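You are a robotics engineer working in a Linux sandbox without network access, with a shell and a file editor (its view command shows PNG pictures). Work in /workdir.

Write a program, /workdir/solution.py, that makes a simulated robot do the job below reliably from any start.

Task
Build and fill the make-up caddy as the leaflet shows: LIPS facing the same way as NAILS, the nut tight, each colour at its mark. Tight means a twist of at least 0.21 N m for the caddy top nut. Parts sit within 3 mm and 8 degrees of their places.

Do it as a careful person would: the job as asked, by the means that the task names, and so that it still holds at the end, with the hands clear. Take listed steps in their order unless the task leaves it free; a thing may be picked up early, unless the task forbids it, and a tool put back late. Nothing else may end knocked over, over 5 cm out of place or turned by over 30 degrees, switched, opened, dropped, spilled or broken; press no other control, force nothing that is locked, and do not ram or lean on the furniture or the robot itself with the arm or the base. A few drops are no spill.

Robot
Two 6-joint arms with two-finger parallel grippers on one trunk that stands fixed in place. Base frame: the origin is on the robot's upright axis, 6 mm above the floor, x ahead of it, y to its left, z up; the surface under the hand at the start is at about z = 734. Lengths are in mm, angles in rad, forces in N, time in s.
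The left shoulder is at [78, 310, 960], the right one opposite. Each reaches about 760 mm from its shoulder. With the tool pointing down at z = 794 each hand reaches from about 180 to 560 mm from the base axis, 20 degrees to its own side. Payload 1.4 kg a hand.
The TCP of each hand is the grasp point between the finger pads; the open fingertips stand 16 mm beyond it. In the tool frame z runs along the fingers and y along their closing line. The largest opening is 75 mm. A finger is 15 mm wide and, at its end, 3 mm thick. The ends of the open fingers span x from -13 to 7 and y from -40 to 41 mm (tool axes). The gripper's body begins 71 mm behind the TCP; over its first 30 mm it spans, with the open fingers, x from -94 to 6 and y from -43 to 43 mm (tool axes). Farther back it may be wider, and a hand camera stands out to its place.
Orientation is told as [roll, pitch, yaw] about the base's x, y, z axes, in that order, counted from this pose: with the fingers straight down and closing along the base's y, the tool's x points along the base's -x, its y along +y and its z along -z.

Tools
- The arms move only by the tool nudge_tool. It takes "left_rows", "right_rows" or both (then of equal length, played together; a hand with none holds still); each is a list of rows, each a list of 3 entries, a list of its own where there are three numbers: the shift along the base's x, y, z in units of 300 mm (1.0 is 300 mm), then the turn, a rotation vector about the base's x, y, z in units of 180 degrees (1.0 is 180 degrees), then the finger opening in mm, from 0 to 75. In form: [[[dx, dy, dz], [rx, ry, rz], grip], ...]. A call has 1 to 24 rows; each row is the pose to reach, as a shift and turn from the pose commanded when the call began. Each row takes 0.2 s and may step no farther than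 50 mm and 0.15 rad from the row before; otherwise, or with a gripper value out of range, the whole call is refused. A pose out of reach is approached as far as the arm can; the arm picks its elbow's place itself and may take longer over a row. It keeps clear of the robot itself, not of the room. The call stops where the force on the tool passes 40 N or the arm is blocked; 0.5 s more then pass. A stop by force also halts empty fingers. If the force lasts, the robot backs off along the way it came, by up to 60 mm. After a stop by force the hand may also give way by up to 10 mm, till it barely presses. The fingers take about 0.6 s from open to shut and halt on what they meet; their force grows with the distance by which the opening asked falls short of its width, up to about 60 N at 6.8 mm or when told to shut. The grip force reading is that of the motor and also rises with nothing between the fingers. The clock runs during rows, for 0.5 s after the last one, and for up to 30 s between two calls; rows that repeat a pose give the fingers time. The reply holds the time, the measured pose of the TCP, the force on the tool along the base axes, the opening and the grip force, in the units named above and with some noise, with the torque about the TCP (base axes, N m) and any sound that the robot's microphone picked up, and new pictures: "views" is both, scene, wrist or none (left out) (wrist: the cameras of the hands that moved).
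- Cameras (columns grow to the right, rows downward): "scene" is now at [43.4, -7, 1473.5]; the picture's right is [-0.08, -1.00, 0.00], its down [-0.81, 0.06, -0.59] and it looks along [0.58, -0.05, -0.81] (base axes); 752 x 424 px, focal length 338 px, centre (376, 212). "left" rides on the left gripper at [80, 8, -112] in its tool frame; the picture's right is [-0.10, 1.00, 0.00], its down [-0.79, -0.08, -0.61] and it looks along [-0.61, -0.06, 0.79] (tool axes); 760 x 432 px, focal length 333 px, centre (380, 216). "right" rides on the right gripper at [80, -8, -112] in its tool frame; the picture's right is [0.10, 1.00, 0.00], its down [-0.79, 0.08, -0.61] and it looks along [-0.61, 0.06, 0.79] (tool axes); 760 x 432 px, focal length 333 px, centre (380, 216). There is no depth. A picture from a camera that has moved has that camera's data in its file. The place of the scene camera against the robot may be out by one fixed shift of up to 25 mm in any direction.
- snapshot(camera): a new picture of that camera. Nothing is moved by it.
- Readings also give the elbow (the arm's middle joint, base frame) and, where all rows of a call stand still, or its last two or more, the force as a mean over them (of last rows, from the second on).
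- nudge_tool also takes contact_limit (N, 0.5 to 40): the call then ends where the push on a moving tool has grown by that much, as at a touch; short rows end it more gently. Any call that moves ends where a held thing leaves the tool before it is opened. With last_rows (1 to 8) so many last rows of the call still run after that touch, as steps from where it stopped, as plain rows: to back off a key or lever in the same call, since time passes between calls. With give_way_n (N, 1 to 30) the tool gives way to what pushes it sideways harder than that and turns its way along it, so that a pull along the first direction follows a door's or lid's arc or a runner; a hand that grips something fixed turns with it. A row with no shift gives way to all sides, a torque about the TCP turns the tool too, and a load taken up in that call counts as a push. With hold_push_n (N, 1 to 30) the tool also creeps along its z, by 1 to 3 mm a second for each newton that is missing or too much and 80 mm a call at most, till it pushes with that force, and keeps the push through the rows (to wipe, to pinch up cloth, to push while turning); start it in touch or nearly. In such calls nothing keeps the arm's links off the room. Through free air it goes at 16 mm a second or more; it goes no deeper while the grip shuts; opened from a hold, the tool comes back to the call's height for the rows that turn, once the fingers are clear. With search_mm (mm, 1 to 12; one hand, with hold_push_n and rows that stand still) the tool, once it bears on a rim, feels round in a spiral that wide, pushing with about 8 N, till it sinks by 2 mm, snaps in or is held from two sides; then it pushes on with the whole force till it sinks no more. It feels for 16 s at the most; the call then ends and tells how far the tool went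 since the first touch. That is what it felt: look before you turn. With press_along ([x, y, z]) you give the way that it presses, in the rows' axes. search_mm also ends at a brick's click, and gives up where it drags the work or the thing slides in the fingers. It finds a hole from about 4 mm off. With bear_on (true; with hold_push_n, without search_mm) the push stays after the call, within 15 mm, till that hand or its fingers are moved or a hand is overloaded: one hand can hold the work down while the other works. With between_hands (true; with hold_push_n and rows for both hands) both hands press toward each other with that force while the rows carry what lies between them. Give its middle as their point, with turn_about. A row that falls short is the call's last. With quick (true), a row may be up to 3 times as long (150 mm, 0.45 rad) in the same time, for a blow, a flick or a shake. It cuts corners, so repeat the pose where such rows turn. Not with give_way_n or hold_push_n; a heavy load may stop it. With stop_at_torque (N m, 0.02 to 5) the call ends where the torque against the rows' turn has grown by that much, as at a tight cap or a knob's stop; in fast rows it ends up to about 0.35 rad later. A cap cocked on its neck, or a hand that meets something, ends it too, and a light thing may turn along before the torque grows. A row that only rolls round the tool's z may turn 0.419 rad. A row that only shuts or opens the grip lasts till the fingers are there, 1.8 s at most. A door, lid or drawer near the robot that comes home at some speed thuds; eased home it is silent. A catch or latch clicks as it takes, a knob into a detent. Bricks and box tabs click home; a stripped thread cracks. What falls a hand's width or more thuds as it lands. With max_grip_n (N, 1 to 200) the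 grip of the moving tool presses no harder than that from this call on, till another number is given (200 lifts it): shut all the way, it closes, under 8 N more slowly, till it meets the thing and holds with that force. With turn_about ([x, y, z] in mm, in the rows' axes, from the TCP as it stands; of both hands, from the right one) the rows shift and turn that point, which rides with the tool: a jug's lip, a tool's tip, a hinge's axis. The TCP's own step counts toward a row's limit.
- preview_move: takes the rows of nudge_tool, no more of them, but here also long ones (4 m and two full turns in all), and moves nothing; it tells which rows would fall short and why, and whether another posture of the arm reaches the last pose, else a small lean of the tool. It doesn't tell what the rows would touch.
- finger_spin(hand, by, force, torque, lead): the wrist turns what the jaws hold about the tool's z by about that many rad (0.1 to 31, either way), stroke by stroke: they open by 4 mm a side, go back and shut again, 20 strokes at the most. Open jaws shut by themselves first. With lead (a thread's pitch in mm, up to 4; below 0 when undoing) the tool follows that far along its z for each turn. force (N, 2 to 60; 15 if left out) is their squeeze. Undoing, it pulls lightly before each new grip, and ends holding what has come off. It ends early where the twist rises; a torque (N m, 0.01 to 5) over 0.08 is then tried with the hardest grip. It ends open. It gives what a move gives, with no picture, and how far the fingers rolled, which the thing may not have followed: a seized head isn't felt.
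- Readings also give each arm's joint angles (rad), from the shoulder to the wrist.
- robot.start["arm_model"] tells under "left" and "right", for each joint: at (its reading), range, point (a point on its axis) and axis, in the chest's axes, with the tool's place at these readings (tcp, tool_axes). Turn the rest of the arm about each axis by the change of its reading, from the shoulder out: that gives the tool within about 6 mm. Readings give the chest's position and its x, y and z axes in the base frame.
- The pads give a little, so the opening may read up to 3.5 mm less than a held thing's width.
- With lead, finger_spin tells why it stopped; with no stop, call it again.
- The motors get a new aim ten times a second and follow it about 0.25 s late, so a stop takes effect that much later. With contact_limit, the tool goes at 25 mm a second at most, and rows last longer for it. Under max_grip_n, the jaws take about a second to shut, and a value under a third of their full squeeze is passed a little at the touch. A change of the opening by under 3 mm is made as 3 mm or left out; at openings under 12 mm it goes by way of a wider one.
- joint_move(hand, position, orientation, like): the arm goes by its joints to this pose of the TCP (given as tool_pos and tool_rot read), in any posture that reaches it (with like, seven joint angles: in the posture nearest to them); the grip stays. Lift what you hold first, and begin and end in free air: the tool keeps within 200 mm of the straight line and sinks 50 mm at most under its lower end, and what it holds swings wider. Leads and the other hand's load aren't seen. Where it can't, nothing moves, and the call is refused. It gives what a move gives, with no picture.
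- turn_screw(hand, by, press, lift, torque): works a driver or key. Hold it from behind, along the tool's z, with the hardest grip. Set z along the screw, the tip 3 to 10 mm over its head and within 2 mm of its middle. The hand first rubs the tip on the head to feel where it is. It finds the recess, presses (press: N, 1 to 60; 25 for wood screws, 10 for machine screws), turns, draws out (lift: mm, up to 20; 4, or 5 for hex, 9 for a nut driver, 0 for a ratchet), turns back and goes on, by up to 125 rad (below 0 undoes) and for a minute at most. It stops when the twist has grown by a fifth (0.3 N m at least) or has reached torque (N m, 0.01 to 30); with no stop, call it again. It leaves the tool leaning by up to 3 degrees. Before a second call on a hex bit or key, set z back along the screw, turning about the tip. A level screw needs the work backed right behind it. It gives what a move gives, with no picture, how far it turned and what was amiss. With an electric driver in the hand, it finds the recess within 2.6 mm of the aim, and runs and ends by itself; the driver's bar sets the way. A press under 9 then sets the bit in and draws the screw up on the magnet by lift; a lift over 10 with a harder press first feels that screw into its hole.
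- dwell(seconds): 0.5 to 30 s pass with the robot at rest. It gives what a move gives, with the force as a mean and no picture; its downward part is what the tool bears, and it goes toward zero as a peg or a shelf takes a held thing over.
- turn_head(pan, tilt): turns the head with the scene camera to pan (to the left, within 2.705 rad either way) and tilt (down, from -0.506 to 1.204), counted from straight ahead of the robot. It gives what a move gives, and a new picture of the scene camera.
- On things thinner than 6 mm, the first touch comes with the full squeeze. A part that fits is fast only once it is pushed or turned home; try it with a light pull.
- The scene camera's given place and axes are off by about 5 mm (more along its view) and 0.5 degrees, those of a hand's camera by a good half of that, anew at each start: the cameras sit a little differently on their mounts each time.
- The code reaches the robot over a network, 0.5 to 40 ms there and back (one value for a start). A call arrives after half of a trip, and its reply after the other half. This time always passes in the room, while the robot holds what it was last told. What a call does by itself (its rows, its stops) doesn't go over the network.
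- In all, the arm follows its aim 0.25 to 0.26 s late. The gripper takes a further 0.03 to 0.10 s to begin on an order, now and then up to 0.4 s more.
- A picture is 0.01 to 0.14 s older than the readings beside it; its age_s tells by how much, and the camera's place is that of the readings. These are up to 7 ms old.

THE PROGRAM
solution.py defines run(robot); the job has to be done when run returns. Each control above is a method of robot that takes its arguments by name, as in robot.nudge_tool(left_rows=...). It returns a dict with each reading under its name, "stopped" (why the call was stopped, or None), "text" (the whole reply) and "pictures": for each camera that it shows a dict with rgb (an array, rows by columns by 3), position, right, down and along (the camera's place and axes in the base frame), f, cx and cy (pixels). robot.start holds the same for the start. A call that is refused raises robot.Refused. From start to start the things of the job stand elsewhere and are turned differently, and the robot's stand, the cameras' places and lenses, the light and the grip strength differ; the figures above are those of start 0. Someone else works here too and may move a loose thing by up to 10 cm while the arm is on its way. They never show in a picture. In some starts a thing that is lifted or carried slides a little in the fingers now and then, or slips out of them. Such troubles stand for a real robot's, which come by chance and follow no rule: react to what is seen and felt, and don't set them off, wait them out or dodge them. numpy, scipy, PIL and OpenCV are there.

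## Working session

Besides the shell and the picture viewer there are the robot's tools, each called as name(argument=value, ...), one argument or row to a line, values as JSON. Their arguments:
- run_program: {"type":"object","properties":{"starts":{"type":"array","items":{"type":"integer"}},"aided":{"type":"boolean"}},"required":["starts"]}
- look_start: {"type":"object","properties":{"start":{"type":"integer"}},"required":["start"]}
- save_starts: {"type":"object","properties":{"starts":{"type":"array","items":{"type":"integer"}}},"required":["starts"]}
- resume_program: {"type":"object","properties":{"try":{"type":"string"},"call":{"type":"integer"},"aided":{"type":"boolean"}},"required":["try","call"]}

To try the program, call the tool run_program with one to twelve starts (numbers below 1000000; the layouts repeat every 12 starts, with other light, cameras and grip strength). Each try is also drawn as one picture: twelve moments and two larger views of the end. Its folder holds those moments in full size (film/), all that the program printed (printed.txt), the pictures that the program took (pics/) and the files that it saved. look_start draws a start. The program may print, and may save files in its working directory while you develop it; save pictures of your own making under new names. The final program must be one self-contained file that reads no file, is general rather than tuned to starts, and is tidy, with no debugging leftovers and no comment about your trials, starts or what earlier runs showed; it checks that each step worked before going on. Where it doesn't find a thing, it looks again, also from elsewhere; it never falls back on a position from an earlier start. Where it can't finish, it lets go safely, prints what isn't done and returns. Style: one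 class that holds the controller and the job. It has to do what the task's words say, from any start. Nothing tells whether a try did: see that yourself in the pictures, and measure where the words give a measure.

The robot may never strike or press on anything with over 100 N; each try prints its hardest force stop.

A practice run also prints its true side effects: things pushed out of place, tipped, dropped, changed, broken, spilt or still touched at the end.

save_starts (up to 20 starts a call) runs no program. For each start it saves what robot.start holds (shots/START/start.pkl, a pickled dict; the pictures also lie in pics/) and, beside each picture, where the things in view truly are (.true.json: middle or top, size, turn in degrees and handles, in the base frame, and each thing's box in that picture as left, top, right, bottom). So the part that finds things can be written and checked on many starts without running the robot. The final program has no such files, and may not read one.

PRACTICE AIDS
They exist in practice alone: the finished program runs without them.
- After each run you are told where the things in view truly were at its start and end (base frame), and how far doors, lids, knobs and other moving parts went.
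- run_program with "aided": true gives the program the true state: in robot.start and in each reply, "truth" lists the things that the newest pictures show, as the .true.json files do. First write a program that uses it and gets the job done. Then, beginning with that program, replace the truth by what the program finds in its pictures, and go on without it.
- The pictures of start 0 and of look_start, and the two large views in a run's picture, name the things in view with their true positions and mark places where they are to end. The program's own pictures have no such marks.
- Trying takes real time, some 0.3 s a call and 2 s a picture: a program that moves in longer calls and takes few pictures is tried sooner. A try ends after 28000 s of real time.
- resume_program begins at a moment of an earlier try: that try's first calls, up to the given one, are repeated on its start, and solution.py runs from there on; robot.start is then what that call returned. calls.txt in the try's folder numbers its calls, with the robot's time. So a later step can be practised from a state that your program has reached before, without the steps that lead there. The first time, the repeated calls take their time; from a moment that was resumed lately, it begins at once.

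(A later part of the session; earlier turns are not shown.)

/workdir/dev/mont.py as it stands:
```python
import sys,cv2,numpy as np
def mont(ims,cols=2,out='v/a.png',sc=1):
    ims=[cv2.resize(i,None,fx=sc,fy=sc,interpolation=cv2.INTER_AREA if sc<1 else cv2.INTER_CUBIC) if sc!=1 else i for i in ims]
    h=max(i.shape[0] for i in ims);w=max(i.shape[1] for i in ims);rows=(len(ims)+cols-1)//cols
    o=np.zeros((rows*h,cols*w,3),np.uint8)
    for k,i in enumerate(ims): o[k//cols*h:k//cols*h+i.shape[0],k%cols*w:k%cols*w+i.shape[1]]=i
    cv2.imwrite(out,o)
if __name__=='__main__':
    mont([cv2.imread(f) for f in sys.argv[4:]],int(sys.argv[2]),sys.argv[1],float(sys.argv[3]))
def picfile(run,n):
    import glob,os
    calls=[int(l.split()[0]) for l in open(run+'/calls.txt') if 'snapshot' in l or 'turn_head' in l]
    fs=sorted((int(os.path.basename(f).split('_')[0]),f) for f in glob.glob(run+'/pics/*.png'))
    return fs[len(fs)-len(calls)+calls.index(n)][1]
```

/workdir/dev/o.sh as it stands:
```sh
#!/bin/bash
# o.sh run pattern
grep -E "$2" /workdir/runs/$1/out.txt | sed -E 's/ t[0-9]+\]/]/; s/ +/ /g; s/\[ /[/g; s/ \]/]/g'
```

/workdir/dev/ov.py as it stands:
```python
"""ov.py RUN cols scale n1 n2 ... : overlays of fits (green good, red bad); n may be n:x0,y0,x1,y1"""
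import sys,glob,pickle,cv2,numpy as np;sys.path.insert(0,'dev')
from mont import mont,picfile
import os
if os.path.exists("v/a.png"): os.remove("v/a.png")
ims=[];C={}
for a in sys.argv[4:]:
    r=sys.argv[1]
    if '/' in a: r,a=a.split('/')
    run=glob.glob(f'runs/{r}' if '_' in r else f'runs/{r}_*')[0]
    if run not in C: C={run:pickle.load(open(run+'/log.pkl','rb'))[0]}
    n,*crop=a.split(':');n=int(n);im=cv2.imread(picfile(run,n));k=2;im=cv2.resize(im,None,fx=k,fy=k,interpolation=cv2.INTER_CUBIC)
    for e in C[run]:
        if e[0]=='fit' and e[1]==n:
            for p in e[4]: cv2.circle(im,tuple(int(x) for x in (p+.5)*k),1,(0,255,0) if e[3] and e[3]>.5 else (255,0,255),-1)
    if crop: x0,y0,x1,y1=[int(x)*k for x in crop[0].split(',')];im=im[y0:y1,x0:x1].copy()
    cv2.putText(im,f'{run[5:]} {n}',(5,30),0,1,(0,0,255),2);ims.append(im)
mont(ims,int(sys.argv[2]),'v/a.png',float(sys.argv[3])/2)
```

run_program(
  starts=[1,2,15,20],
)

```text
start 1: the program ran to its end; ended at 24 s after 18 calls; force stops 0; side effects: none; picture: runs/016_start1/film.png
truly, at the start (base frame, mm): caddy base middle [490.0, -249.0, 799.0], turned -79.0 degrees; caddy divider middle [450.0, 95.0, 785.0], turned -101.0 degrees; caddy divider middle [484.0, 88.0, 785.0], turned -101.0 degrees; caddy divider middle [519.0, 81.0, 785.0], turned -101.0 degrees; caddy divider middle [553.0, 75.0, 785.0], turned -101.0 degrees; teal nail varnish middle [446.0, -558.0, 780.0], turned -100.0 degrees; yellow nail varnish middle [478.0, -463.0, 780.0], turned -120.0 degrees; blue nail varnish middle [478.0, -621.0, 780.0], turned -93.0 degrees; green nail varnish middle [510.0, -527.0, 780.0], turned -113.0 degrees; caddy top tier middle [667.0, 134.0, 763.0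], turned 110.0 degrees; beige square lipstick middle [383.0, -511.0, 780.0], turned -108.0 degrees; pink square lipstick middle [306.0, -553.0, 780.0], turned -108.0 degrees; orange square lipstick middle [404.0, -449.0, 780.0], turned -108.0 degrees; red square lipstick middle [326.0, -492.0, 780.0], turned -108.0 degrees; purple square lipstick middle [363.0, -572.0, 780.0], turned -108.0 degrees; brown square lipstick middle [347.0, -430.0, 780.0], turned -108.0 degrees
truly, at the end (base frame, mm): caddy base middle [490.0, -249.0, 799.0], turned -79.0 degrees; caddy divider middle [450.0, 95.0, 785.0], turned -101.0 degrees; caddy divider middle [484.0, 88.0, 785.0], turned -101.0 degrees; caddy divider middle [519.0, 81.0, 785.0], turned -101.0 degrees; caddy divider middle [553.0, 75.0, 785.0], turned -101.0 degrees; teal nail varnish middle [446.0, -558.0, 780.0], turned -100.0 degrees; yellow nail varnish middle [478.0, -463.0, 780.0], turned -120.0 degrees; blue nail varnish middle [478.0, -621.0, 780.0], turned -93.0 degrees; green nail varnish middle [510.0, -527.0, 780.0], turned -113.0 degrees; caddy top tier middle [667.0, 134.0, 763.0], turned 110.0 degrees; beige square lipstick middle [383.0, -511.0, 780.0], turned -108.0 degrees; pink square lipstick middle [306.0, -553.0, 780.0], turned -108.0 degrees; orange square lipstick middle [404.0, -449.0, 780.0], turned -108.0 degrees; red square lipstick middle [326.0, -492.0, 780.0], turned -108.0 degrees; purple square lipstick middle [363.0, -572.0, 780.0], turned -108.0 degrees; brown square lipstick middle [347.0, -430.0, 780.0], turned -108.0 degrees
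Stopped: the base or a tray was not found. Not done: all steps.

start 2: the program ran to its end; ended at 71 s after 44 calls; force stops 0; side effects: none; picture: runs/016_start2/film.png
truly, at the start (base frame, mm): caddy base middle [492.0, 22.0, 810.0], turned -158.0 degrees; caddy divider middle [388.0, 367.0, 796.0], turned -84.0 degrees; caddy divider middle [423.0, 371.0, 796.0], turned -84.0 degrees; caddy divider middle [458.0, 374.0, 796.0], turned -84.0 degrees; caddy divider middle [493.0, 378.0, 796.0], turned -84.0 degrees; teal nail varnish middle [634.0, -260.0, 790.0], turned -76.0 degrees; yellow nail varnish middle [624.0, -160.0, 790.0], turned -96.0 degrees; blue nail varnish middle [688.0, -305.0, 790.0], turned -69.0 degrees; green nail varnish middle [679.0, -205.0, 790.0], turned -89.0 degrees; caddy top tier middle [580.0, 343.0, 774.0], turned -99.0 degrees; beige square lipstick middle [557.0, -242.0, 790.0], turned -84.0 degrees; pink square lipstick middle [503.0, -313.0, 790.0], turned -84.0 degrees; orange square lipstick middle [550.0, -178.0, 790.0], turned -84.0 degrees; red square lipstick middle [497.0, -248.0, 790.0], turned -84.0 degrees; purple square lipstick middle [563.0, -307.0, 790.0], turned -84.0 degrees; brown square lipstick middle [491.0, -184.0, 790.0], turned -84.0 degrees
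truly, at the end (base frame, mm): caddy base middle [492.0, 22.0, 810.0], turned -158.0 degrees; caddy divider middle [388.0, 367.0, 796.0], turned -84.0 degrees; caddy divider middle [423.0, 371.0, 796.0], turned -84.0 degrees; caddy divider middle [458.0, 374.0, 796.0], turned -84.0 degrees; caddy divider middle [493.0, 378.0, 796.0], turned -84.0 degrees; teal nail varnish middle [634.0, -260.0, 790.0], turned -76.0 degrees; yellow nail varnish middle [624.0, -160.0, 790.0], turned -96.0 degrees; blue nail varnish middle [688.0, -305.0, 790.0], turned -69.0 degrees; green nail varnish middle [679.0, -205.0, 790.0], turned -89.0 degrees; caddy top tier middle [580.0, 343.0, 774.0], turned -99.0 degrees; beige square lipstick middle [557.0, -242.0, 790.0], turned -84.0 degrees; pink square lipstick middle [503.0, -313.0, 790.0], turned -84.0 degrees; orange square lipstick middle [550.0, -178.0, 790.0], turned -84.0 degrees; red square lipstick middle [497.0, -248.0, 790.0], turned -84.0 degrees; purple square lipstick middle [563.0, -307.0, 790.0], turned -84.0 degrees; brown square lipstick middle [491.0, -184.0, 790.0], turned -84.0 degrees
Stopped: not found: orange lipstick. Not done: all steps.

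start 15: the program ran to its end; ended at 71 s after 44 calls; force stops 0; side effects: none; picture: runs/016_start15/film.png
truly, at the start (base frame, mm): caddy base middle [494.0, -63.0, 808.0], turned -97.0 degrees; caddy divider middle [480.0, 280.0, 794.0], turned -93.0 degrees; caddy divider middle [515.0, 278.0, 794.0], turned -93.0 degrees; caddy divider middle [550.0, 276.0, 794.0], turned -93.0 degrees; caddy divider middle [585.0, 275.0, 794.0], turned -93.0 degrees; teal nail varnish middle [555.0, -355.0, 789.0], turned -82.0 degrees; yellow nail varnish middle [555.0, -255.0, 789.0], turned -102.0 degrees; blue nail varnish middle [605.0, -405.0, 789.0], turned -75.0 degrees; green nail varnish middle [605.0, -305.0, 789.0], turned -95.0 degrees; caddy top tier middle [683.0, 308.0, 773.0], turned -43.0 degrees; beige square lipstick middle [480.0, -329.0, 789.0], turned -90.0 degrees; pink square lipstick middle [420.0, -394.0, 789.0], turned -90.0 degrees; orange square lipstick middle [480.0, -264.0, 789.0], turned -90.0 degrees; red square lipstick middle [420.0, -329.0, 789.0], turned -90.0 degrees; purple square lipstick middle [480.0, -394.0, 789.0], turned -90.0 degrees; brown square lipstick middle [420.0, -264.0, 789.0], turned -90.0 degrees
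truly, at the end (base frame, mm): caddy base middle [494.0, -63.0, 808.0], turned -97.0 degrees; caddy divider middle [480.0, 280.0, 794.0], turned -93.0 degrees; caddy divider middle [515.0, 278.0, 794.0], turned -93.0 degrees; caddy divider middle [550.0, 276.0, 794.0], turned -93.0 degrees; caddy divider middle [585.0, 275.0, 794.0], turned -93.0 degrees; teal nail varnish middle [555.0, -355.0, 789.0], turned -82.0 degrees; yellow nail varnish middle [555.0, -255.0, 789.0], turned -102.0 degrees; blue nail varnish middle [605.0, -405.0, 789.0], turned -75.0 degrees; green nail varnish middle [605.0, -305.0, 789.0], turned -95.0 degrees; caddy top tier middle [683.0, 308.0, 773.0], turned -43.0 degrees; beige square lipstick middle [480.0, -329.0, 789.0], turned -90.0 degrees; pink square lipstick middle [420.0, -394.0, 789.0], turned -90.0 degrees; orange square lipstick middle [480.0, -264.0, 789.0], turned -90.0 degrees; red square lipstick middle [420.0, -329.0, 789.0], turned -90.0 degrees; purple square lipstick middle [480.0, -394.0, 789.0], turned -90.0 degrees; brown square lipstick middle [420.0, -264.0, 789.0], turned -90.0 degrees
Stopped: not found: beige lipstick. Not done: all steps.

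start 20: the program ran to its end; ended at 140 s after 83 calls; force stops 0; side effects: none; picture: runs/016_start20/film.png
truly, at the start (base frame, mm): caddy base middle [484.0, -96.0, 796.0], turned 124.0 degrees; caddy divider middle [442.0, 240.0, 782.0], turned -88.0 degrees; caddy divider middle [477.0, 241.0, 782.0], turned -88.0 degrees; caddy divider middle [512.0, 243.0, 782.0], turned -88.0 degrees; caddy divider middle [547.0, 244.0, 782.0], turned -88.0 degrees; teal nail varnish middle [605.0, -402.0, 777.0], turned -83.0 degrees; yellow nail varnish middle [607.0, -302.0, 777.0], turned -103.0 degrees; blue nail varnish middle [654.0, -453.0, 777.0], turned -76.0 degrees; green nail varnish middle [656.0, -353.0, 777.0], turned -96.0 degrees; caddy top tier middle [692.0, 198.0, 761.0], turned -179.0 degrees; beige square lipstick middle [531.0, -376.0, 777.0], turned -91.0 degrees; pink square lipstick middle [469.0, -439.0, 777.0], turned -91.0 degrees; orange square lipstick middle [532.0, -311.0, 777.0], turned -91.0 degrees; red square lipstick middle [471.0, -374.0, 777.0], turned -91.0 degrees; purple square lipstick middle [529.0, -441.0, 777.0], turned -91.0 degrees; brown square lipstick middle [472.0, -309.0, 777.0], turned -91.0 degrees
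truly, at the end (base frame, mm): caddy base middle [484.0, -96.0, 796.0], turned 124.0 degrees; caddy divider middle [442.0, 240.0, 782.0], turned -88.0 degrees; caddy divider middle [477.0, 241.0, 782.0], turned -88.0 degrees; caddy divider middle [512.0, 243.0, 782.0], turned -88.0 degrees; caddy divider middle [547.0, 244.0, 782.0], turned -88.0 degrees; teal nail varnish middle [605.0, -402.0, 777.0], turned -83.0 degrees; yellow nail varnish middle [607.0, -302.0, 777.0], turned -103.0 degrees; blue nail varnish middle [654.0, -453.0, 777.0], turned -76.0 degrees; green nail varnish middle [656.0, -353.0, 777.0], turned -96.0 degrees; caddy top tier middle [692.0, 198.0, 761.0], turned -179.0 degrees; beige square lipstick middle [531.0, -376.0, 777.0], turned -91.0 degrees; pink square lipstick middle [469.0, -439.0, 777.0], turned -91.0 degrees; orange square lipstick middle [532.0, -311.0, 777.0], turned -91.0 degrees; red square lipstick middle [471.0, -374.0, 777.0], turned -91.0 degrees; purple square lipstick middle [529.0, -441.0, 777.0], turned -91.0 degrees; brown square lipstick middle [472.0, -309.0, 777.0], turned -91.0 degrees
Stopped: not found: divider. Not done: all steps.
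```

```bash
cd /workdir; tail -qn1 runs/016_*/out.txt; dev/o.sh 016_start1 'hunt' | cut -c1-90;  dev/o.sh 016_start2 'hunt.*lip' | cut -c1-70 | head -24; python3 dev/ov.py 016_start1 2 1.0 4 8 016_start2/25 016_start15/25 016_start20/52 016_start20/54 2>&1 | tail -1; for s in 2 15 20; do dev/o.sh 016_start$s '.' | cut -d' ' -f1 | uniq | tr '\n' ' '; echo; done
```

```text
[18 t24] cpu 4 01:29:56 01:30:28
[44 t71] cpu 11 01:29:56 01:31:24
[44 t71] cpu 10 01:29:55 01:31:22
[83 t140] cpu 27 01:29:56 01:32:46
[4] hunt base True 0.98 [483.6 -231.1 739.2] yaw -78.6 tilt 0.0
[4] hunt tray True 0.89 [540.1 53.8 741.7] yaw 80.1 tilt 0.4
[4] hunt tray False 0.62 
[8] hunt tray False 0.59 
[12] hunt tray False 0.71 
[16] hunt tray False 0.59 
[21] hunt brown lipstick True 0.88 [558.8 -173.6 750.7] yaw 6.9 tilt 0
[21] hunt purple lipstick True 0.88 [571.2 -304.3 750.8] yaw 4.1 tilt 
[21] hunt red lipstick True 0.94 [505.4 -245.2 750.6] yaw 5.2 tilt 0.8
[21] hunt orange lipstick False 0.27 
[21] hunt pink lipstick True 0.94 [510.5 -309.4 750.9] yaw 5.5 tilt 0.
[21] hunt beige lipstick True 0.92 [564.6 -238.4 750.6] yaw 6.0 tilt 0
[23] hunt orange lipstick False 0.39 
[27] hunt orange lipstick False 0.46 
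[29] hunt orange lipstick False 0.41 
[31] hunt orange lipstick True 0.81 [498.4 -181. 754.2] yaw 7.1 tilt 0
[33] hunt orange lipstick False 0.47 
[37] hunt orange lipstick False 0.29 
[41] hunt orange lipstick False 0.43 
[43] hunt orange lipstick False 0.57 
[43] hunt orange lipstick False 0.57 
ValueError: 52 is not in list
[4] [8] [10] [12] [14] [16] [18] [21] [23] [25] [27] [29] [31] [33] [35] [37] [39] [41] [43] [44] 
[4] [8] [10] [12] [14] [16] [18] [21] [23] [25] [27] [29] [31] [33] [35] [37] [39] [41] [43] [44] 
[4] [8] [10] [12] [14] [16] [18] [21] [23] [25] [27] [29] [31] [33] [35] [37] [39] [41] [43] [47] [49] [51] [53] [55] [57] [60] [62] [64] [66] [68] [70] [72] [74] [76] [78] [80] [82] [83] 
```

```bash
cd /workdir && ls dev dev/src runs
```

```text
dev:
arm.pkl
b.sh
core.py
e1.py
e2.py
e3.py
e4.py
e5.py
e6.py
ed.py
exlib.py
g1.py
g10.py
g2.py
g3.py
g4.py
g5.py
g6.py
g7.py
g8.py
g9.py
gf.py
h1.py
h2.py
k1.py
kin.py
m1.py
mont.py
mounts.pkl
o.sh
ov.py
rp.py
sh.py
src
t1.py
t2.py
t3.py
t4.py
t5.pkl
t5.py
t6.py
t7.py
t8.py
t9.py
x1.py
x2.py

dev/src:
p1.py
p2.py
p3.py
p4.py
p5.py
p6.py
p7.py
p8.py
p9.py
wrap.py

runs:
002_start0
003_start2
003_start3
003_start5
004_start0
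005_start5
006_start1
006_start4
007_start4
008_start0
008_start1
009_start0
009_start1
009_start10
009_start4
009_start8
009_start9
010_start0
011_start0
011_start2
012_start0
013_start0
014_start0
015_start0
016_start1
016_start15
016_start2
016_start20
```

```bash
cd /workdir/dev/src && cat p1.py p2.py
```

```text
"""Builds and fills the make-up caddy.

Known outlines are fitted to the pictures. One Kalman filter holds the poses of the things
together with the errors of the arms and cameras, so every look also calibrates the robot.
The base is drawn within reach of both hands; then the parts go in, in the leaflet's order.
Poses are 4 x 4 matrices, twists are [shift, rotation vector]; mm, rad, N.
"""
import math
from functools import lru_cache
from itertools import groupby, product
from types import SimpleNamespace as Record

import cv2
import numpy as np
from scipy.linalg import block_diag
from scipy.optimize import linear_sum_assignment
from scipy.spatial.transform import Rotation

# ---------------------------------------------------------------- poses

X, Y, Z = 0, 1, 2
UP = np.array([0.0, 0.0, 1.0])
IDENTITY = np.eye(4)
DOWN = np.diag([-1.0, 1.0, -1.0, 1.0])
DEG = math.pi / 180
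QUARTER = math.pi / 2
norm = np.linalg.norm


def unit(v):
    return v / np.maximum(norm(v, axis=-1, keepdims=True), 1e-12)


def wrap(angle, period=2 * math.pi):
    return (angle + period / 2) % period - period / 2


def shift(x=0.0, y=0.0, z=0.0):
    pose = np.eye(4)
    pose[:3, 3] = x, y, z
    return pose


def turn(axis, angle):
    pose = np.eye(4)
    i, j = (axis + 1) % 3, (axis + 2) % 3
    pose[i, i] = pose[j, j] = math.cos(angle)
    pose[j, i], pose[i, j] = math.sin(angle), -math.sin(angle)
    return pose


def from_twist(twist):
    """The pose of a twist, or the poses of an array of them."""
    twist = np.array(twist, float)
    pose = np.tile(IDENTITY, twist.shape[:-1] + (1, 1))
    pose[..., :3, :3] = Rotation.from_rotvec(twist[..., 3:]).as_matrix()
    pose[..., :3, 3] = twist[..., :3]
    return pose


def to_twist(pose):
    return np.r_[pose[:3, 3], Rotation.from_matrix(pose[:3, :3]).as_rotvec()]


def turn_about(point, rotation):
    return from_twist(np.r_[point, rotation]) @ shift(*-np.asarray(point))


def inverse(pose):
    result = np.eye(4)
    result[:3, :3] = pose[:3, :3].T
    result[:3, 3] = -pose[:3, 3] @ pose[:3, :3]
    return result


def apply(pose, points):
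    return points @ pose[:3, :3].T + pose[:3, 3]


def adjoint(pose):
    """Carries a small twist from a pose's own axes into its parent's."""
    result = np.zeros((6, 6))
    result[:3, :3] = result[3:, 3:] = pose[:3, :3]
    result[:3, 3:] = np.cross(pose[:3, 3], pose[:3, :3].T).T
    return result


def yaw_of(pose):
    return math.atan2(pose[1, 0], pose[0, 0])


def tilt_of(pose):
    return math.acos(min(1.0, max(-1.0, pose[2, 2])))


def spread(sigma, axes=IDENTITY):
    """The covariance of a twist with these deviations in the frame axes."""
    root = adjoint(axes) * sigma
    return root @ root.T


# ---------------------------------------------------------------- the arms
# side is 1 for the left arm and -1 for the right one; poses count from the arm's first joint.

SIDES = {"left": 1, "right": -1}
JOINT_RANGE = np.array([[-2.58, -1.53, 0.42, -1.535, 0.2, -2.059], [3.01, 2.05, 3.0, 1.535, 2.94, 2.059]])
JOINT_STIFFNESS = np.array([80.0, 80.0, 80.0, 12.0, 10.0, 10.0])  # N m / rad
JOINT_FRICTION = np.array([5.0, 11.0, 8.0, 10.0, 10.0, 9.0]) / 1000  # lag behind the command
TREMBLE = JOINT_FRICTION * [1, 1, -1, 1, 1, 1]
JOINT_PLAY = np.array([3.0, 0.5, 0.2, 0.5, 1.2, 0.8]) / 1000
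JOINT_WOBBLE = np.array([3.0, 2.0, 3.0, 3.0, 4.0, 4.0]) / 1000
JOINT_FLEX = np.array([0.0, 0.7, 0.0, 7.0, 15.0, 5.0]) / 1000  # rad / N m, not in the readings
JOINT_ERROR = np.array([20.0, 10.0, 14.0, 55.0, 30.0, 35.0]) / 1000
LINK_MASS = np.array([0.0, 1.5, 1.0, 0.47, 0.4, 0.7])
UPPER_ARM, FOREARM, FOREARM_BEND = 264.0, math.hypot(60, 245), math.atan2(60, 245)


def shoulder_pose(side):
    return shift(60, 300 * side, 960)


def arm_chain(side, q):
    """The tool's pose, and a point on and the direction of each joint's axis."""
    links = (((0, 0, 0), Z, -side), ((20, 0, 0), Y, 1), ((0, 0, UPPER_ARM), Y, 1),
             ((-60, 0, 245), Y, 1), ((0, 0, 74), X, -side), ((0, 0, 0), Y, 1))
    pose, points, axes = IDENTITY, [], []
    for (offset, axis, sense), angle in zip(links, q):
        pose = pose @ shift(*offset) @ turn(axis, sense * angle)
        points.append(pose[:3, 3])
        axes.append(sense * pose[:3, axis])
    return pose @ shift(44, -166.3 * side) @ turn(X, side * QUARTER), np.array(points), np.array(axes)


def arm_jacobian(side, q):
    _, points, axes = arm_chain(side, q)
    return np.c_[np.cross(points, axes), axes].T


def arm_joints(side, pose):
    """The joint angles for a tool pose, or None if it is too far."""
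    wrist = pose[:3, 3] - 44 * pose[:3, X] - 166.3 * pose[:3, Z]
    heading = math.atan2(wrist[Y], wrist[X])
    local = turn(Z, -heading) @ pose
    swing = math.acos(min(1.0, max(-1.0, -side * local[Y, Z])))
    pitch = math.atan2(local[X, Z], local[Z, Z]) % (2 * math.pi)
    out = math.hypot(wrist[X], wrist[Y]) - 20 - 74 * math.sin(pitch)
    up = wrist[Z] - 74 * math.cos(pitch)
    cosine = (out ** 2 + up ** 2 - UPPER_ARM ** 2 - FOREARM ** 2) / (2 * UPPER_ARM * FOREARM)
    if abs(cosine) > 1:
        return None
    bend = math.acos(cosine)
    shoulder = math.atan2(out, up) - math.atan2(FOREARM * math.sin(bend), UPPER_ARM + FOREARM * cosine)
    elbow = bend + FOREARM_BEND
    x = (turn(X, side * swing) @ turn(Y, -pitch) @ local)[:3, X]
    return np.array([-side * heading, shoulder, elbow, pitch - shoulder - elbow, swing,
                     math.atan2(-x[Z], x[X])])


def arm_sag(side, q):
    """How far the arm's weight bends each joint beyond its reading."""
    tool, points, axes = arm_chain(side, q)
    centres = np.vstack([(points[:-1] + points[1:]) / 2, apply(tool, np.array([-34, 0, -96]))])
    outer = np.triu(np.ones((6, 6))) * LINK_MASS
    lever = outer @ centres - outer.sum(1)[:, None] * points
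    return JOINT_FLEX * 9.81e-3 * (lever[:, X] * axes[:, Y] - lever[:, Y] * axes[:, X])


def read_joints(reply, name):
    """The joint readings, sharpened by the finer readings of the tool's and the elbow's place."""
    side = SIDES[name]
    q = np.array(reply[name + "_joint angles"], float)[[0, 1, 3, 4, 5, 6]]
    tool, points, axes = arm_chain(side, q)
    origin = shoulder_pose(side)[:3, 3]
    rotation = Rotation.from_euler("xyz", reply[name + "_tool_rot"]).as_matrix() @ DOWN[:3, :3]
    slope = np.vstack([np.eye(6) / 0.001, np.cross(axes, tool[:3, 3] - points).T / 0.1, axes.T / 0.001,
                       np.cross(axes, points[2] - points).T * (np.arange(6) < 2) / 0.1])
    miss = np.r_[np.zeros(6), (reply[name + "_tool_pos"] - origin - tool[:3, 3]) / 0.1,
                 Rotation.from_matrix(rotation @ tool[:3, :3].T).as_rotvec() / 0.001,
                 (reply[name + "_elbow"] - origin - points[2]) / 0.1]
    return q + np.linalg.lstsq(slope, miss, rcond=None)[0]


def pointing(point, yaw, tilt=0.0):
    """A tool pose at point, its fingers tilted from straight down toward the heading yaw."""
    return shift(*point) @ turn(Z, yaw) @ turn(Y, -tilt) @ DOWN


def camera_pose(picture):
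    pose = shift(*picture["position"])
    u, _, v = np.linalg.svd(np.array([picture["right"], picture["down"], picture["along"]]).T)
    pose[:3, :3] = u @ v
    return pose


def finger_section(z):
    """A finger's back edge (its front edge is at x = 7) and its thickness at this z of the tool."""
    return (np.interp(z, [-60, -36, 0, 16], [-94, -51, -18.5, -4]),
            np.interp(z, [-56, -12, 16], [27, 7.6, 3]))


@lru_cache(maxsize=None)
def hand_balls(side, gap):
    """The hand as balls [x, y, z, radius] in the tool's frame."""
    balls = []
    for z in (16, 11, 6, 0, -7, -15, -24, -34, -45):
        back, thickness = finger_section(z)
        for x, y, sign in product(np.linspace(back, 7, 2 + int((7 - back) / 10)), (0, thickness), (1, -1)):
            balls.append((x, sign * (gap / 2 + y), z, 0))
    half = max(48, gap / 2 + 27) - 10
    balls += [(x, y, z, 10) for x, y, z in product(np.linspace(-84, -3, 5), np.linspace(-half, half, 6),
                                                   (-62, -80, -98))]
    balls += [(-44, 0, z, 45) for z in (-125, -165)]
    balls += [(89, 8 * side, -123, 22), (60, 8 * side, -135, 16), (30, 8 * side, -130, 16)]
    return np.array(balls)


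# ---------------------------------------------------------------- the things
# Each has its origin in the middle of its foot. NAILS and LIPS face -y; a divider's low end is +x.

BASE_TOP, POST_TOP, STUD_TOP = 22.2, 106.5, 123.4
TIER_TOP, TRAY_FLOOR, RAIL_TOP, NUT_GRIP = 17.7, 6.0, 18.0, 22.0
SLOT_FLOOR, VARNISH_FLOOR, TIER_SEAT, NUT_SEAT, LIPSTICK_FLOOR = 9.0, 9.2, 93.8, 111.3, 4.8
# How a part enters its seat, corner first: the seat's depth, and along its x and y the corner's
# place, how far short of the walls it comes down, its dip in degrees and the push toward the walls.
ENTRIES = {"divider": (BASE_TOP - SLOT_FLOOR, (36, 3), (4.5, 1), (5, 0), (2, 1.5)),
           "varnish": (BASE_TOP - VARNISH_FLOOR, (15, 15), (3.5, 3.5), (7, 7), (1.8, 1.8)),
           "lipstick": (TIER_TOP - LIPSTICK_FLOOR, (10, 10), (2.5, 2.5), (8, 8), (1.8, 1.8)),
           "tier": (STUD_TOP - TIER_SEAT, (0, 0), (0, 0), (0, 0), (0, 0)),
           "nut": (STUD_TOP - NUT_SEAT, (0, 0), (0, 0), (0, 0), (0, 0))}
VARNISH_POCKETS = {"green": (70, 68), "blue": (-70, 68), "yellow": (70, -68), "teal": (-70, -68)}
LIPSTICK_POCKETS = {"brown": (40, 29), "purple": (0, 29), "red": (-40, 29),
                    "orange": (40, -29), "pink": (0, -29), "beige": (-40, -29)}
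# Hue and its tolerance in degrees, then the ranges of saturation and of brightness (table = 1).
COLOURS = {"wood": (36, 14, 0.14, 0.85, 0.12, 9), "brass": (42, 14, 0.3, 1.1, 0.1, 9),
           "tray": (205, 180, -1, 0.5, 0.05, 0.72), "green": (120, 35, 0.2, 1.1, 0.08, 9),
           "blue": (222, 18, 0.3, 1.1, 0.08, 9), "yellow": (51, 12, 0.35, 1.1, 0.2, 9),
           "teal": (178, 20, 0.25, 1.1, 0.1, 9), "brown": (15, 14, 0.3, 1.1, 0.06, 0.9),
           "purple": (280, 25, 0.25, 1.1, 0.1, 9), "red": (0, 11, 0.5, 1.1, 0.15, 9),
           "orange": (26, 16, 0.5, 1.1, 0.25, 9), "pink": (335, 17, 0.18, 0.75, 0.25, 9),
           "beige": (29, 16, 0.1, 0.55, 0.3, 9)}
# Hue, saturation and brightness of the lipsticks' sides, which tell the similar ones apart.
LIPSTICK_TINTS = {"brown": (12, 0.62, 0.2), "purple": (276, 0.58, 0.41), "red": (0, 0.74, 0.55),
                  "orange": (18, 0.79, 0.62), "pink": (343, 0.46, 0.75), "beige": (25, 0.4, 0.7)}
MARK_TINTS = dict(LIPSTICK_TINTS, green=(112, 0.5, 0.6), blue=(223, 0.6, 0.7), yellow=(50, 0.7, 0.9),
                  teal=(181, 0.6, 0.7))


def rectangle(width, depth, x=0.0, y=0.0):
    return np.array([[1, 1], [-1, 1], [-1, -1], [1, -1]]) * [width / 2, depth / 2] + [x, y]


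def ring(radius, x=0.0, y=0.0, corners=16):
    angles = np.arange(corners) * 2 * math.pi / corners
    return np.c_[x + radius * np.cos(angles), y + radius * np.sin(angles)]


def rounded(width, depth, radius):
    centres = rectangle(width - 2 * radius, depth - 2 * radius)
    return np.vstack([np.roll(ring(radius, *c), -4 * k, 0)[:5] for k, c in enumerate(centres)])


def level(polygon, z):
    return np.c_[polygon, np.full(len(polygon), z)]


def solid(low, high, bevel=0.0, foot=1.0, painted=3):
    """A convex body between two polygons, grown by bevel.

    foot weighs the lower polygon's edges; painted counts which of sides, top and foot have the thing's colour.
    """
    low_next, high_next = np.roll(low, -1, 0), np.roll(high, -1, 0)
    sides, up = unit(np.cross(low_next - low, high - low)), unit(high.mean(0) - low.mean(0))
    edges, skin = [], []
    for i, side in enumerate(sides):
        edges += [(low[i], high[i], sides[i - 1], side, bevel, 1.0),
                  (high[i], high_next[i], up, side, bevel, 1.0),
                  (low[i], low_next[i], -up, side, bevel, foot)]
        for a, b in product((0.25, 0.75), (0.2, 0.5, 0.8)) if len(low) < 6 else [(0.5, 0.3 + i % 2 * 0.4)]:
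            below, above = low[i] + a * (low_next[i] - low[i]), high[i] + a * (high_next[i] - high[i])
            skin += [np.r_[below + b * (above - below) + bevel * side, side],
                     np.r_[above + b * (high.mean(0) - above) + bevel * up, up],
                     np.r_[below + b * (low.mean(0) - below) - bevel * up, -up]][:painted]
    normals, corners = np.vstack([sides, up, -up]), np.vstack([low, high])
    offsets = (normals * np.vstack([low, high[0], low[0]])).sum(1) + bevel
    body = Record(normals=normals, offsets=offsets, centre=corners.mean(0),
                  radius=norm(corners - corners.mean(0), axis=1).max() + 2 * bevel)
    return edges, skin, [body]


def prism(polygon, bottom, top, **options):
    return solid(level(polygon, bottom), level(polygon, top), **options)


def drawing(polygon, z, weight=1.0):
    """A closed line on a top face."""
    points = level(polygon, z)
    return [(a, b, UP, UP, 0.0, weight) for a, b in zip(points, np.roll(points, -1, 0))], [], []


def edge_samples(edges, step):
    rows = []
    for a, b, first, second, bevel, weight in edges:
        count = max(1, int(norm(b - a) / step)) if weight else 0
        rows += [np.r_[a + (b - a) * (i + 0.5) / count, (b - a) / count, first, second, bevel, weight]
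                 for i in range(count)]
    rows = np.array(rows, np.float32)
    cosine = (rows[:, 6:9] * rows[:, 9:12]).sum(1)
    return Record(points=rows[:, :3], along=rows[:, 3:6], first=rows[:, 6:9], second=rows[:, 9:12],
                  bevel=rows[:, 12:13], weight=rows[:, 13], sharp=(cosine < 0.85) | (cosine > 0.9999))


def make_shape(pieces, step, boxes=(), turns=1, spots=()):
    """boxes (x, y, width, depth, bottom, top) bound it; its outline repeats turns times round z."""
    edges, skin, bodies = (sum((piece[k] for piece in pieces), []) for k in range(3))
    fine, skin = edge_samples(edges, step), np.reshape(skin, (-1, 6))
    for body in bodies:
        skin = skin[((skin[:, :3] + 3 * skin[:, 3:]) @ body.normals.T - body.offsets).max(1) > 1]
    low, high = (fine.points - fine.bevel).min(0), (fine.points + fine.bevel).max(0)
    boxes = np.array([(x, y, (a + b) / 2, w / 2, d / 2, (b - a) / 2) for x, y, w, d, a, b in boxes])
    return Record(fine=fine, coarse=edge_samples(edges, 3.5 * step), skin=skin,
                  bodies=bodies, boxes=boxes, turns=turns, spots=spots, size=float(norm(high - low)),
                  centre=bodies[0].centre if bodies else (low + high) / 2)


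def base_shape():
    spots = [(colour, (np.sign(x) * 33.63, np.sign(y) * 73.5, BASE_TOP))
             for colour, (x, y) in VARNISH_POCKETS.items()]
    pieces = [prism(rounded(210, 200, 11.8), 2.6, BASE_TOP, foot=0.3),
              prism(rectangle(8.2, 8.2), BASE_TOP, POST_TOP - 1.9, bevel=1.9, foot=0, painted=0),
              prism(ring(3.85, corners=12), POST_TOP, STUD_TOP, foot=0, painted=0)]
    pieces += [drawing(rectangle(31.29, 31.29, *at), BASE_TOP) for at in VARNISH_POCKETS.values()]
    pieces += [drawing(ring(8, *at[:2], corners=12), BASE_TOP, 0.5) for _, at in spots]
    for at in (50, -50):
        pieces += [drawing(rectangle(72.8, 6.55, x=at), BASE_TOP), drawing(rectangle(6.55, 72.8, y=at), BASE_TOP)]
    return make_shape(pieces, 5, [(0, 0, 210, 200, 0, BASE_TOP), (0, 0, 12, 12, 0, STUD_TOP)], 4, spots)


def tier_shape():
    spots = [(colour, (x, np.sign(y) * 44.7, TIER_TOP)) for colour, (x, y) in LIPSTICK_POCKETS.items()]
    pieces = [prism(rounded(120.7, 100.5, 8.5), 0.33, TIER_TOP, foot=0.5),
              drawing(rectangle(12.23, 12.23), TIER_TOP)]
    pieces += [drawing(rectangle(20.67, 20.67, *at), TIER_TOP) for at in LIPSTICK_POCKETS.values()]
    pieces += [drawing(rectangle(21.5, 5.7, *at[:2]), TIER_TOP, 0.2) for _, at in spots]
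    return make_shape(pieces, 3.3, [(0, 0, 120, 100, 0, 18)], 2, spots)


def divider_shape():
    face = np.array([[-35, 0, 1], [35, 0, 1], [35, 0, 39.27], [-3.1, 0, 83.7], [-35, 0, 83.7]])
    steps = [(-17, 0, 38, 6, 0, 85), (7, 0, 10, 6, 0, 76), (18, 0, 12, 6, 0, 64), (30, 0, 12, 6, 0, 50)]
    return make_shape([solid(face + [0, 2.22, 0], face - [0, 2.22, 0], bevel=0.97)], 2.5, steps)


def varnish_shape():
    return make_shape([prism(rectangle(23.6, 23.6), 3.2, 37.2, bevel=3.2),
                       solid(level(ring(8.25), 42), level(ring(7), 74.07), foot=0.5, painted=0)],
                      2.2, [(0, 0, 30, 30, 0, 41), (0, 0, 15, 15, 0, 74)], 4)


def lipstick_shape():
    band = [(apply(side, np.array([10.1, -8, z])), apply(side, np.array([10.1, 8, z])), side[:3, X], side[:3, X], 0.0, 0.6)
            for side in (turn(Z, k * QUARTER) for k in range(4)) for z in (26.5, 30.5)]
    return make_shape([prism(rectangle(16.6, 16.6), 1.7, 72.5, bevel=1.7, foot=0.7, painted=1), (band, [], [])],
                      2.2, [(0, 0, 20, 20, 0, 74.2)], 4)


def nut_shape():
    return make_shape([prism(ring(13.2, corners=24), 6, 25.4, bevel=0.56, foot=0.5)], 2.5,
                      [(0, 0, 26, 26, 0, 26)], 24)


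def tray_shape(width=229, depth=270):
    boxes = [(0, 0, width, depth, 0, TRAY_FLOOR)]
    for sign in (1, -1):
        boxes += [(sign * (width / 2 - 4), 0, 8, depth, 0, 14), (0, sign * (depth / 2 - 4), width, 8, 0, 14)]
    edges, skin, _ = prism(rounded(width, depth, 14), 2, 13)
    return make_shape([(edges, [point for point in skin if point[5] > 0.9], [])], 6, boxes, 2)


def finger_shape(gap, camera_y):
    """The edges of the fingers that the hand's camera sees."""
    front = np.array([[6.54, 3.45, 12], [6.62, 5, 3], [6.48, 6.5, -5], [6.86, 7.61, -12], [6.86, 10.59, -19],
                      [6.9, 14.32, -28], [6.95, 17.63, -36], [6.88, 21.06, -44]])
    back = np.array([[-9.5, 0, 10], [-18.31, 0.08, 0], [-29.51, 0.94, -12], [-40.42, 1.68, -24],
                     [-50.21, 2.18, -36]])
    tip = np.array([[7, 0.2, 15.05], [7, 2.2, 15.05]])
    edges = []
    for sign in (1, -1):
        for line, weight in ((front, 1), (tip, 3), (back, gap / 2 - sign * camera_y > 8)):
            line = (line + [0, gap / 2, 0]) * [1, sign, 1]
            edges += [(a, b, -UP, -UP, 0.0, weight) for a, b in zip(line, line[1:])]
    shape = make_shape([(edges, [], [])], 2.5)
    shape.coarse = shape.fine
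    return shape


@lru_cache(maxsize=None)
def grasps(kind):
    """The ways to hold a thing: the tool's pose in its frame, the width, the opening to come with, a cost."""
    quarters = range(0, 360, 90)
    if kind == "base":
        table = [((0, 0, z), yaw, tilt, 12, 40, (z - 55) / 25 + abs(tilt - 15) / 40)
                 for z, yaw, tilt in product((55, 75, 104, 113), quarters, range(0, 61, 10))]
    elif kind == "divider":
        table = [((x, 0, z), yaw, tilt, 6.2, 24, abs(x + 12) / 20 + abs(tilt - 15) / 25)
                 for (x, z), yaw, tilt in product(((-20, 71), (-12, 70), (-4, 68), (5, 60)), (0, 180), range(0, 46, 5))]
    elif kind == "varnish":
        table = [((0, 0, 61), yaw, tilt, 15, 42, abs(tilt - 20) / 20)
                 for yaw, tilt in product(range(0, 360, 10), range(10, 61, 5))]
    elif kind == "lipstick":
        table = [((0, 0, 59), yaw, tilt, 20, 40, abs(tilt - 25) / 20) for yaw, tilt in product(quarters, range(10, 61, 5))]
    elif kind == "nut":
        table = [((0, 0, NUT_GRIP), yaw, tilt, 27.5, 52, tilt / 8) for yaw, tilt in product(range(0, 360, 15), range(0, 41, 5))]
    else:
        walls = [(0, 0, 90, 37.4, 0), (0, 29, 0, 59.4, 0.7), (0, -29, 0, 59.4, 0.7), (40, 0, 90, 37.4, 3), (-40, 0, 90, 37.4, 3)]
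        return [Record(pose=pointing((x, y, TIER_TOP - 7), (across + yaw) * DEG, tilt * DEG) @ shift(-0.5, 0, -15),
                       width=width, opening=width + 14, cost=cost + abs(tilt - 15) / 20)
                for (x, y, across, width, cost), yaw, tilt in product(walls, (90, 270), range(0, 56, 5))]
    return [Record(pose=pointing(point, yaw * DEG, tilt * DEG) @ shift(2 if kind == "nut" else 4), width=width,
                   opening=opening, cost=cost) for point, yaw, tilt, width, opening, cost in table]
```

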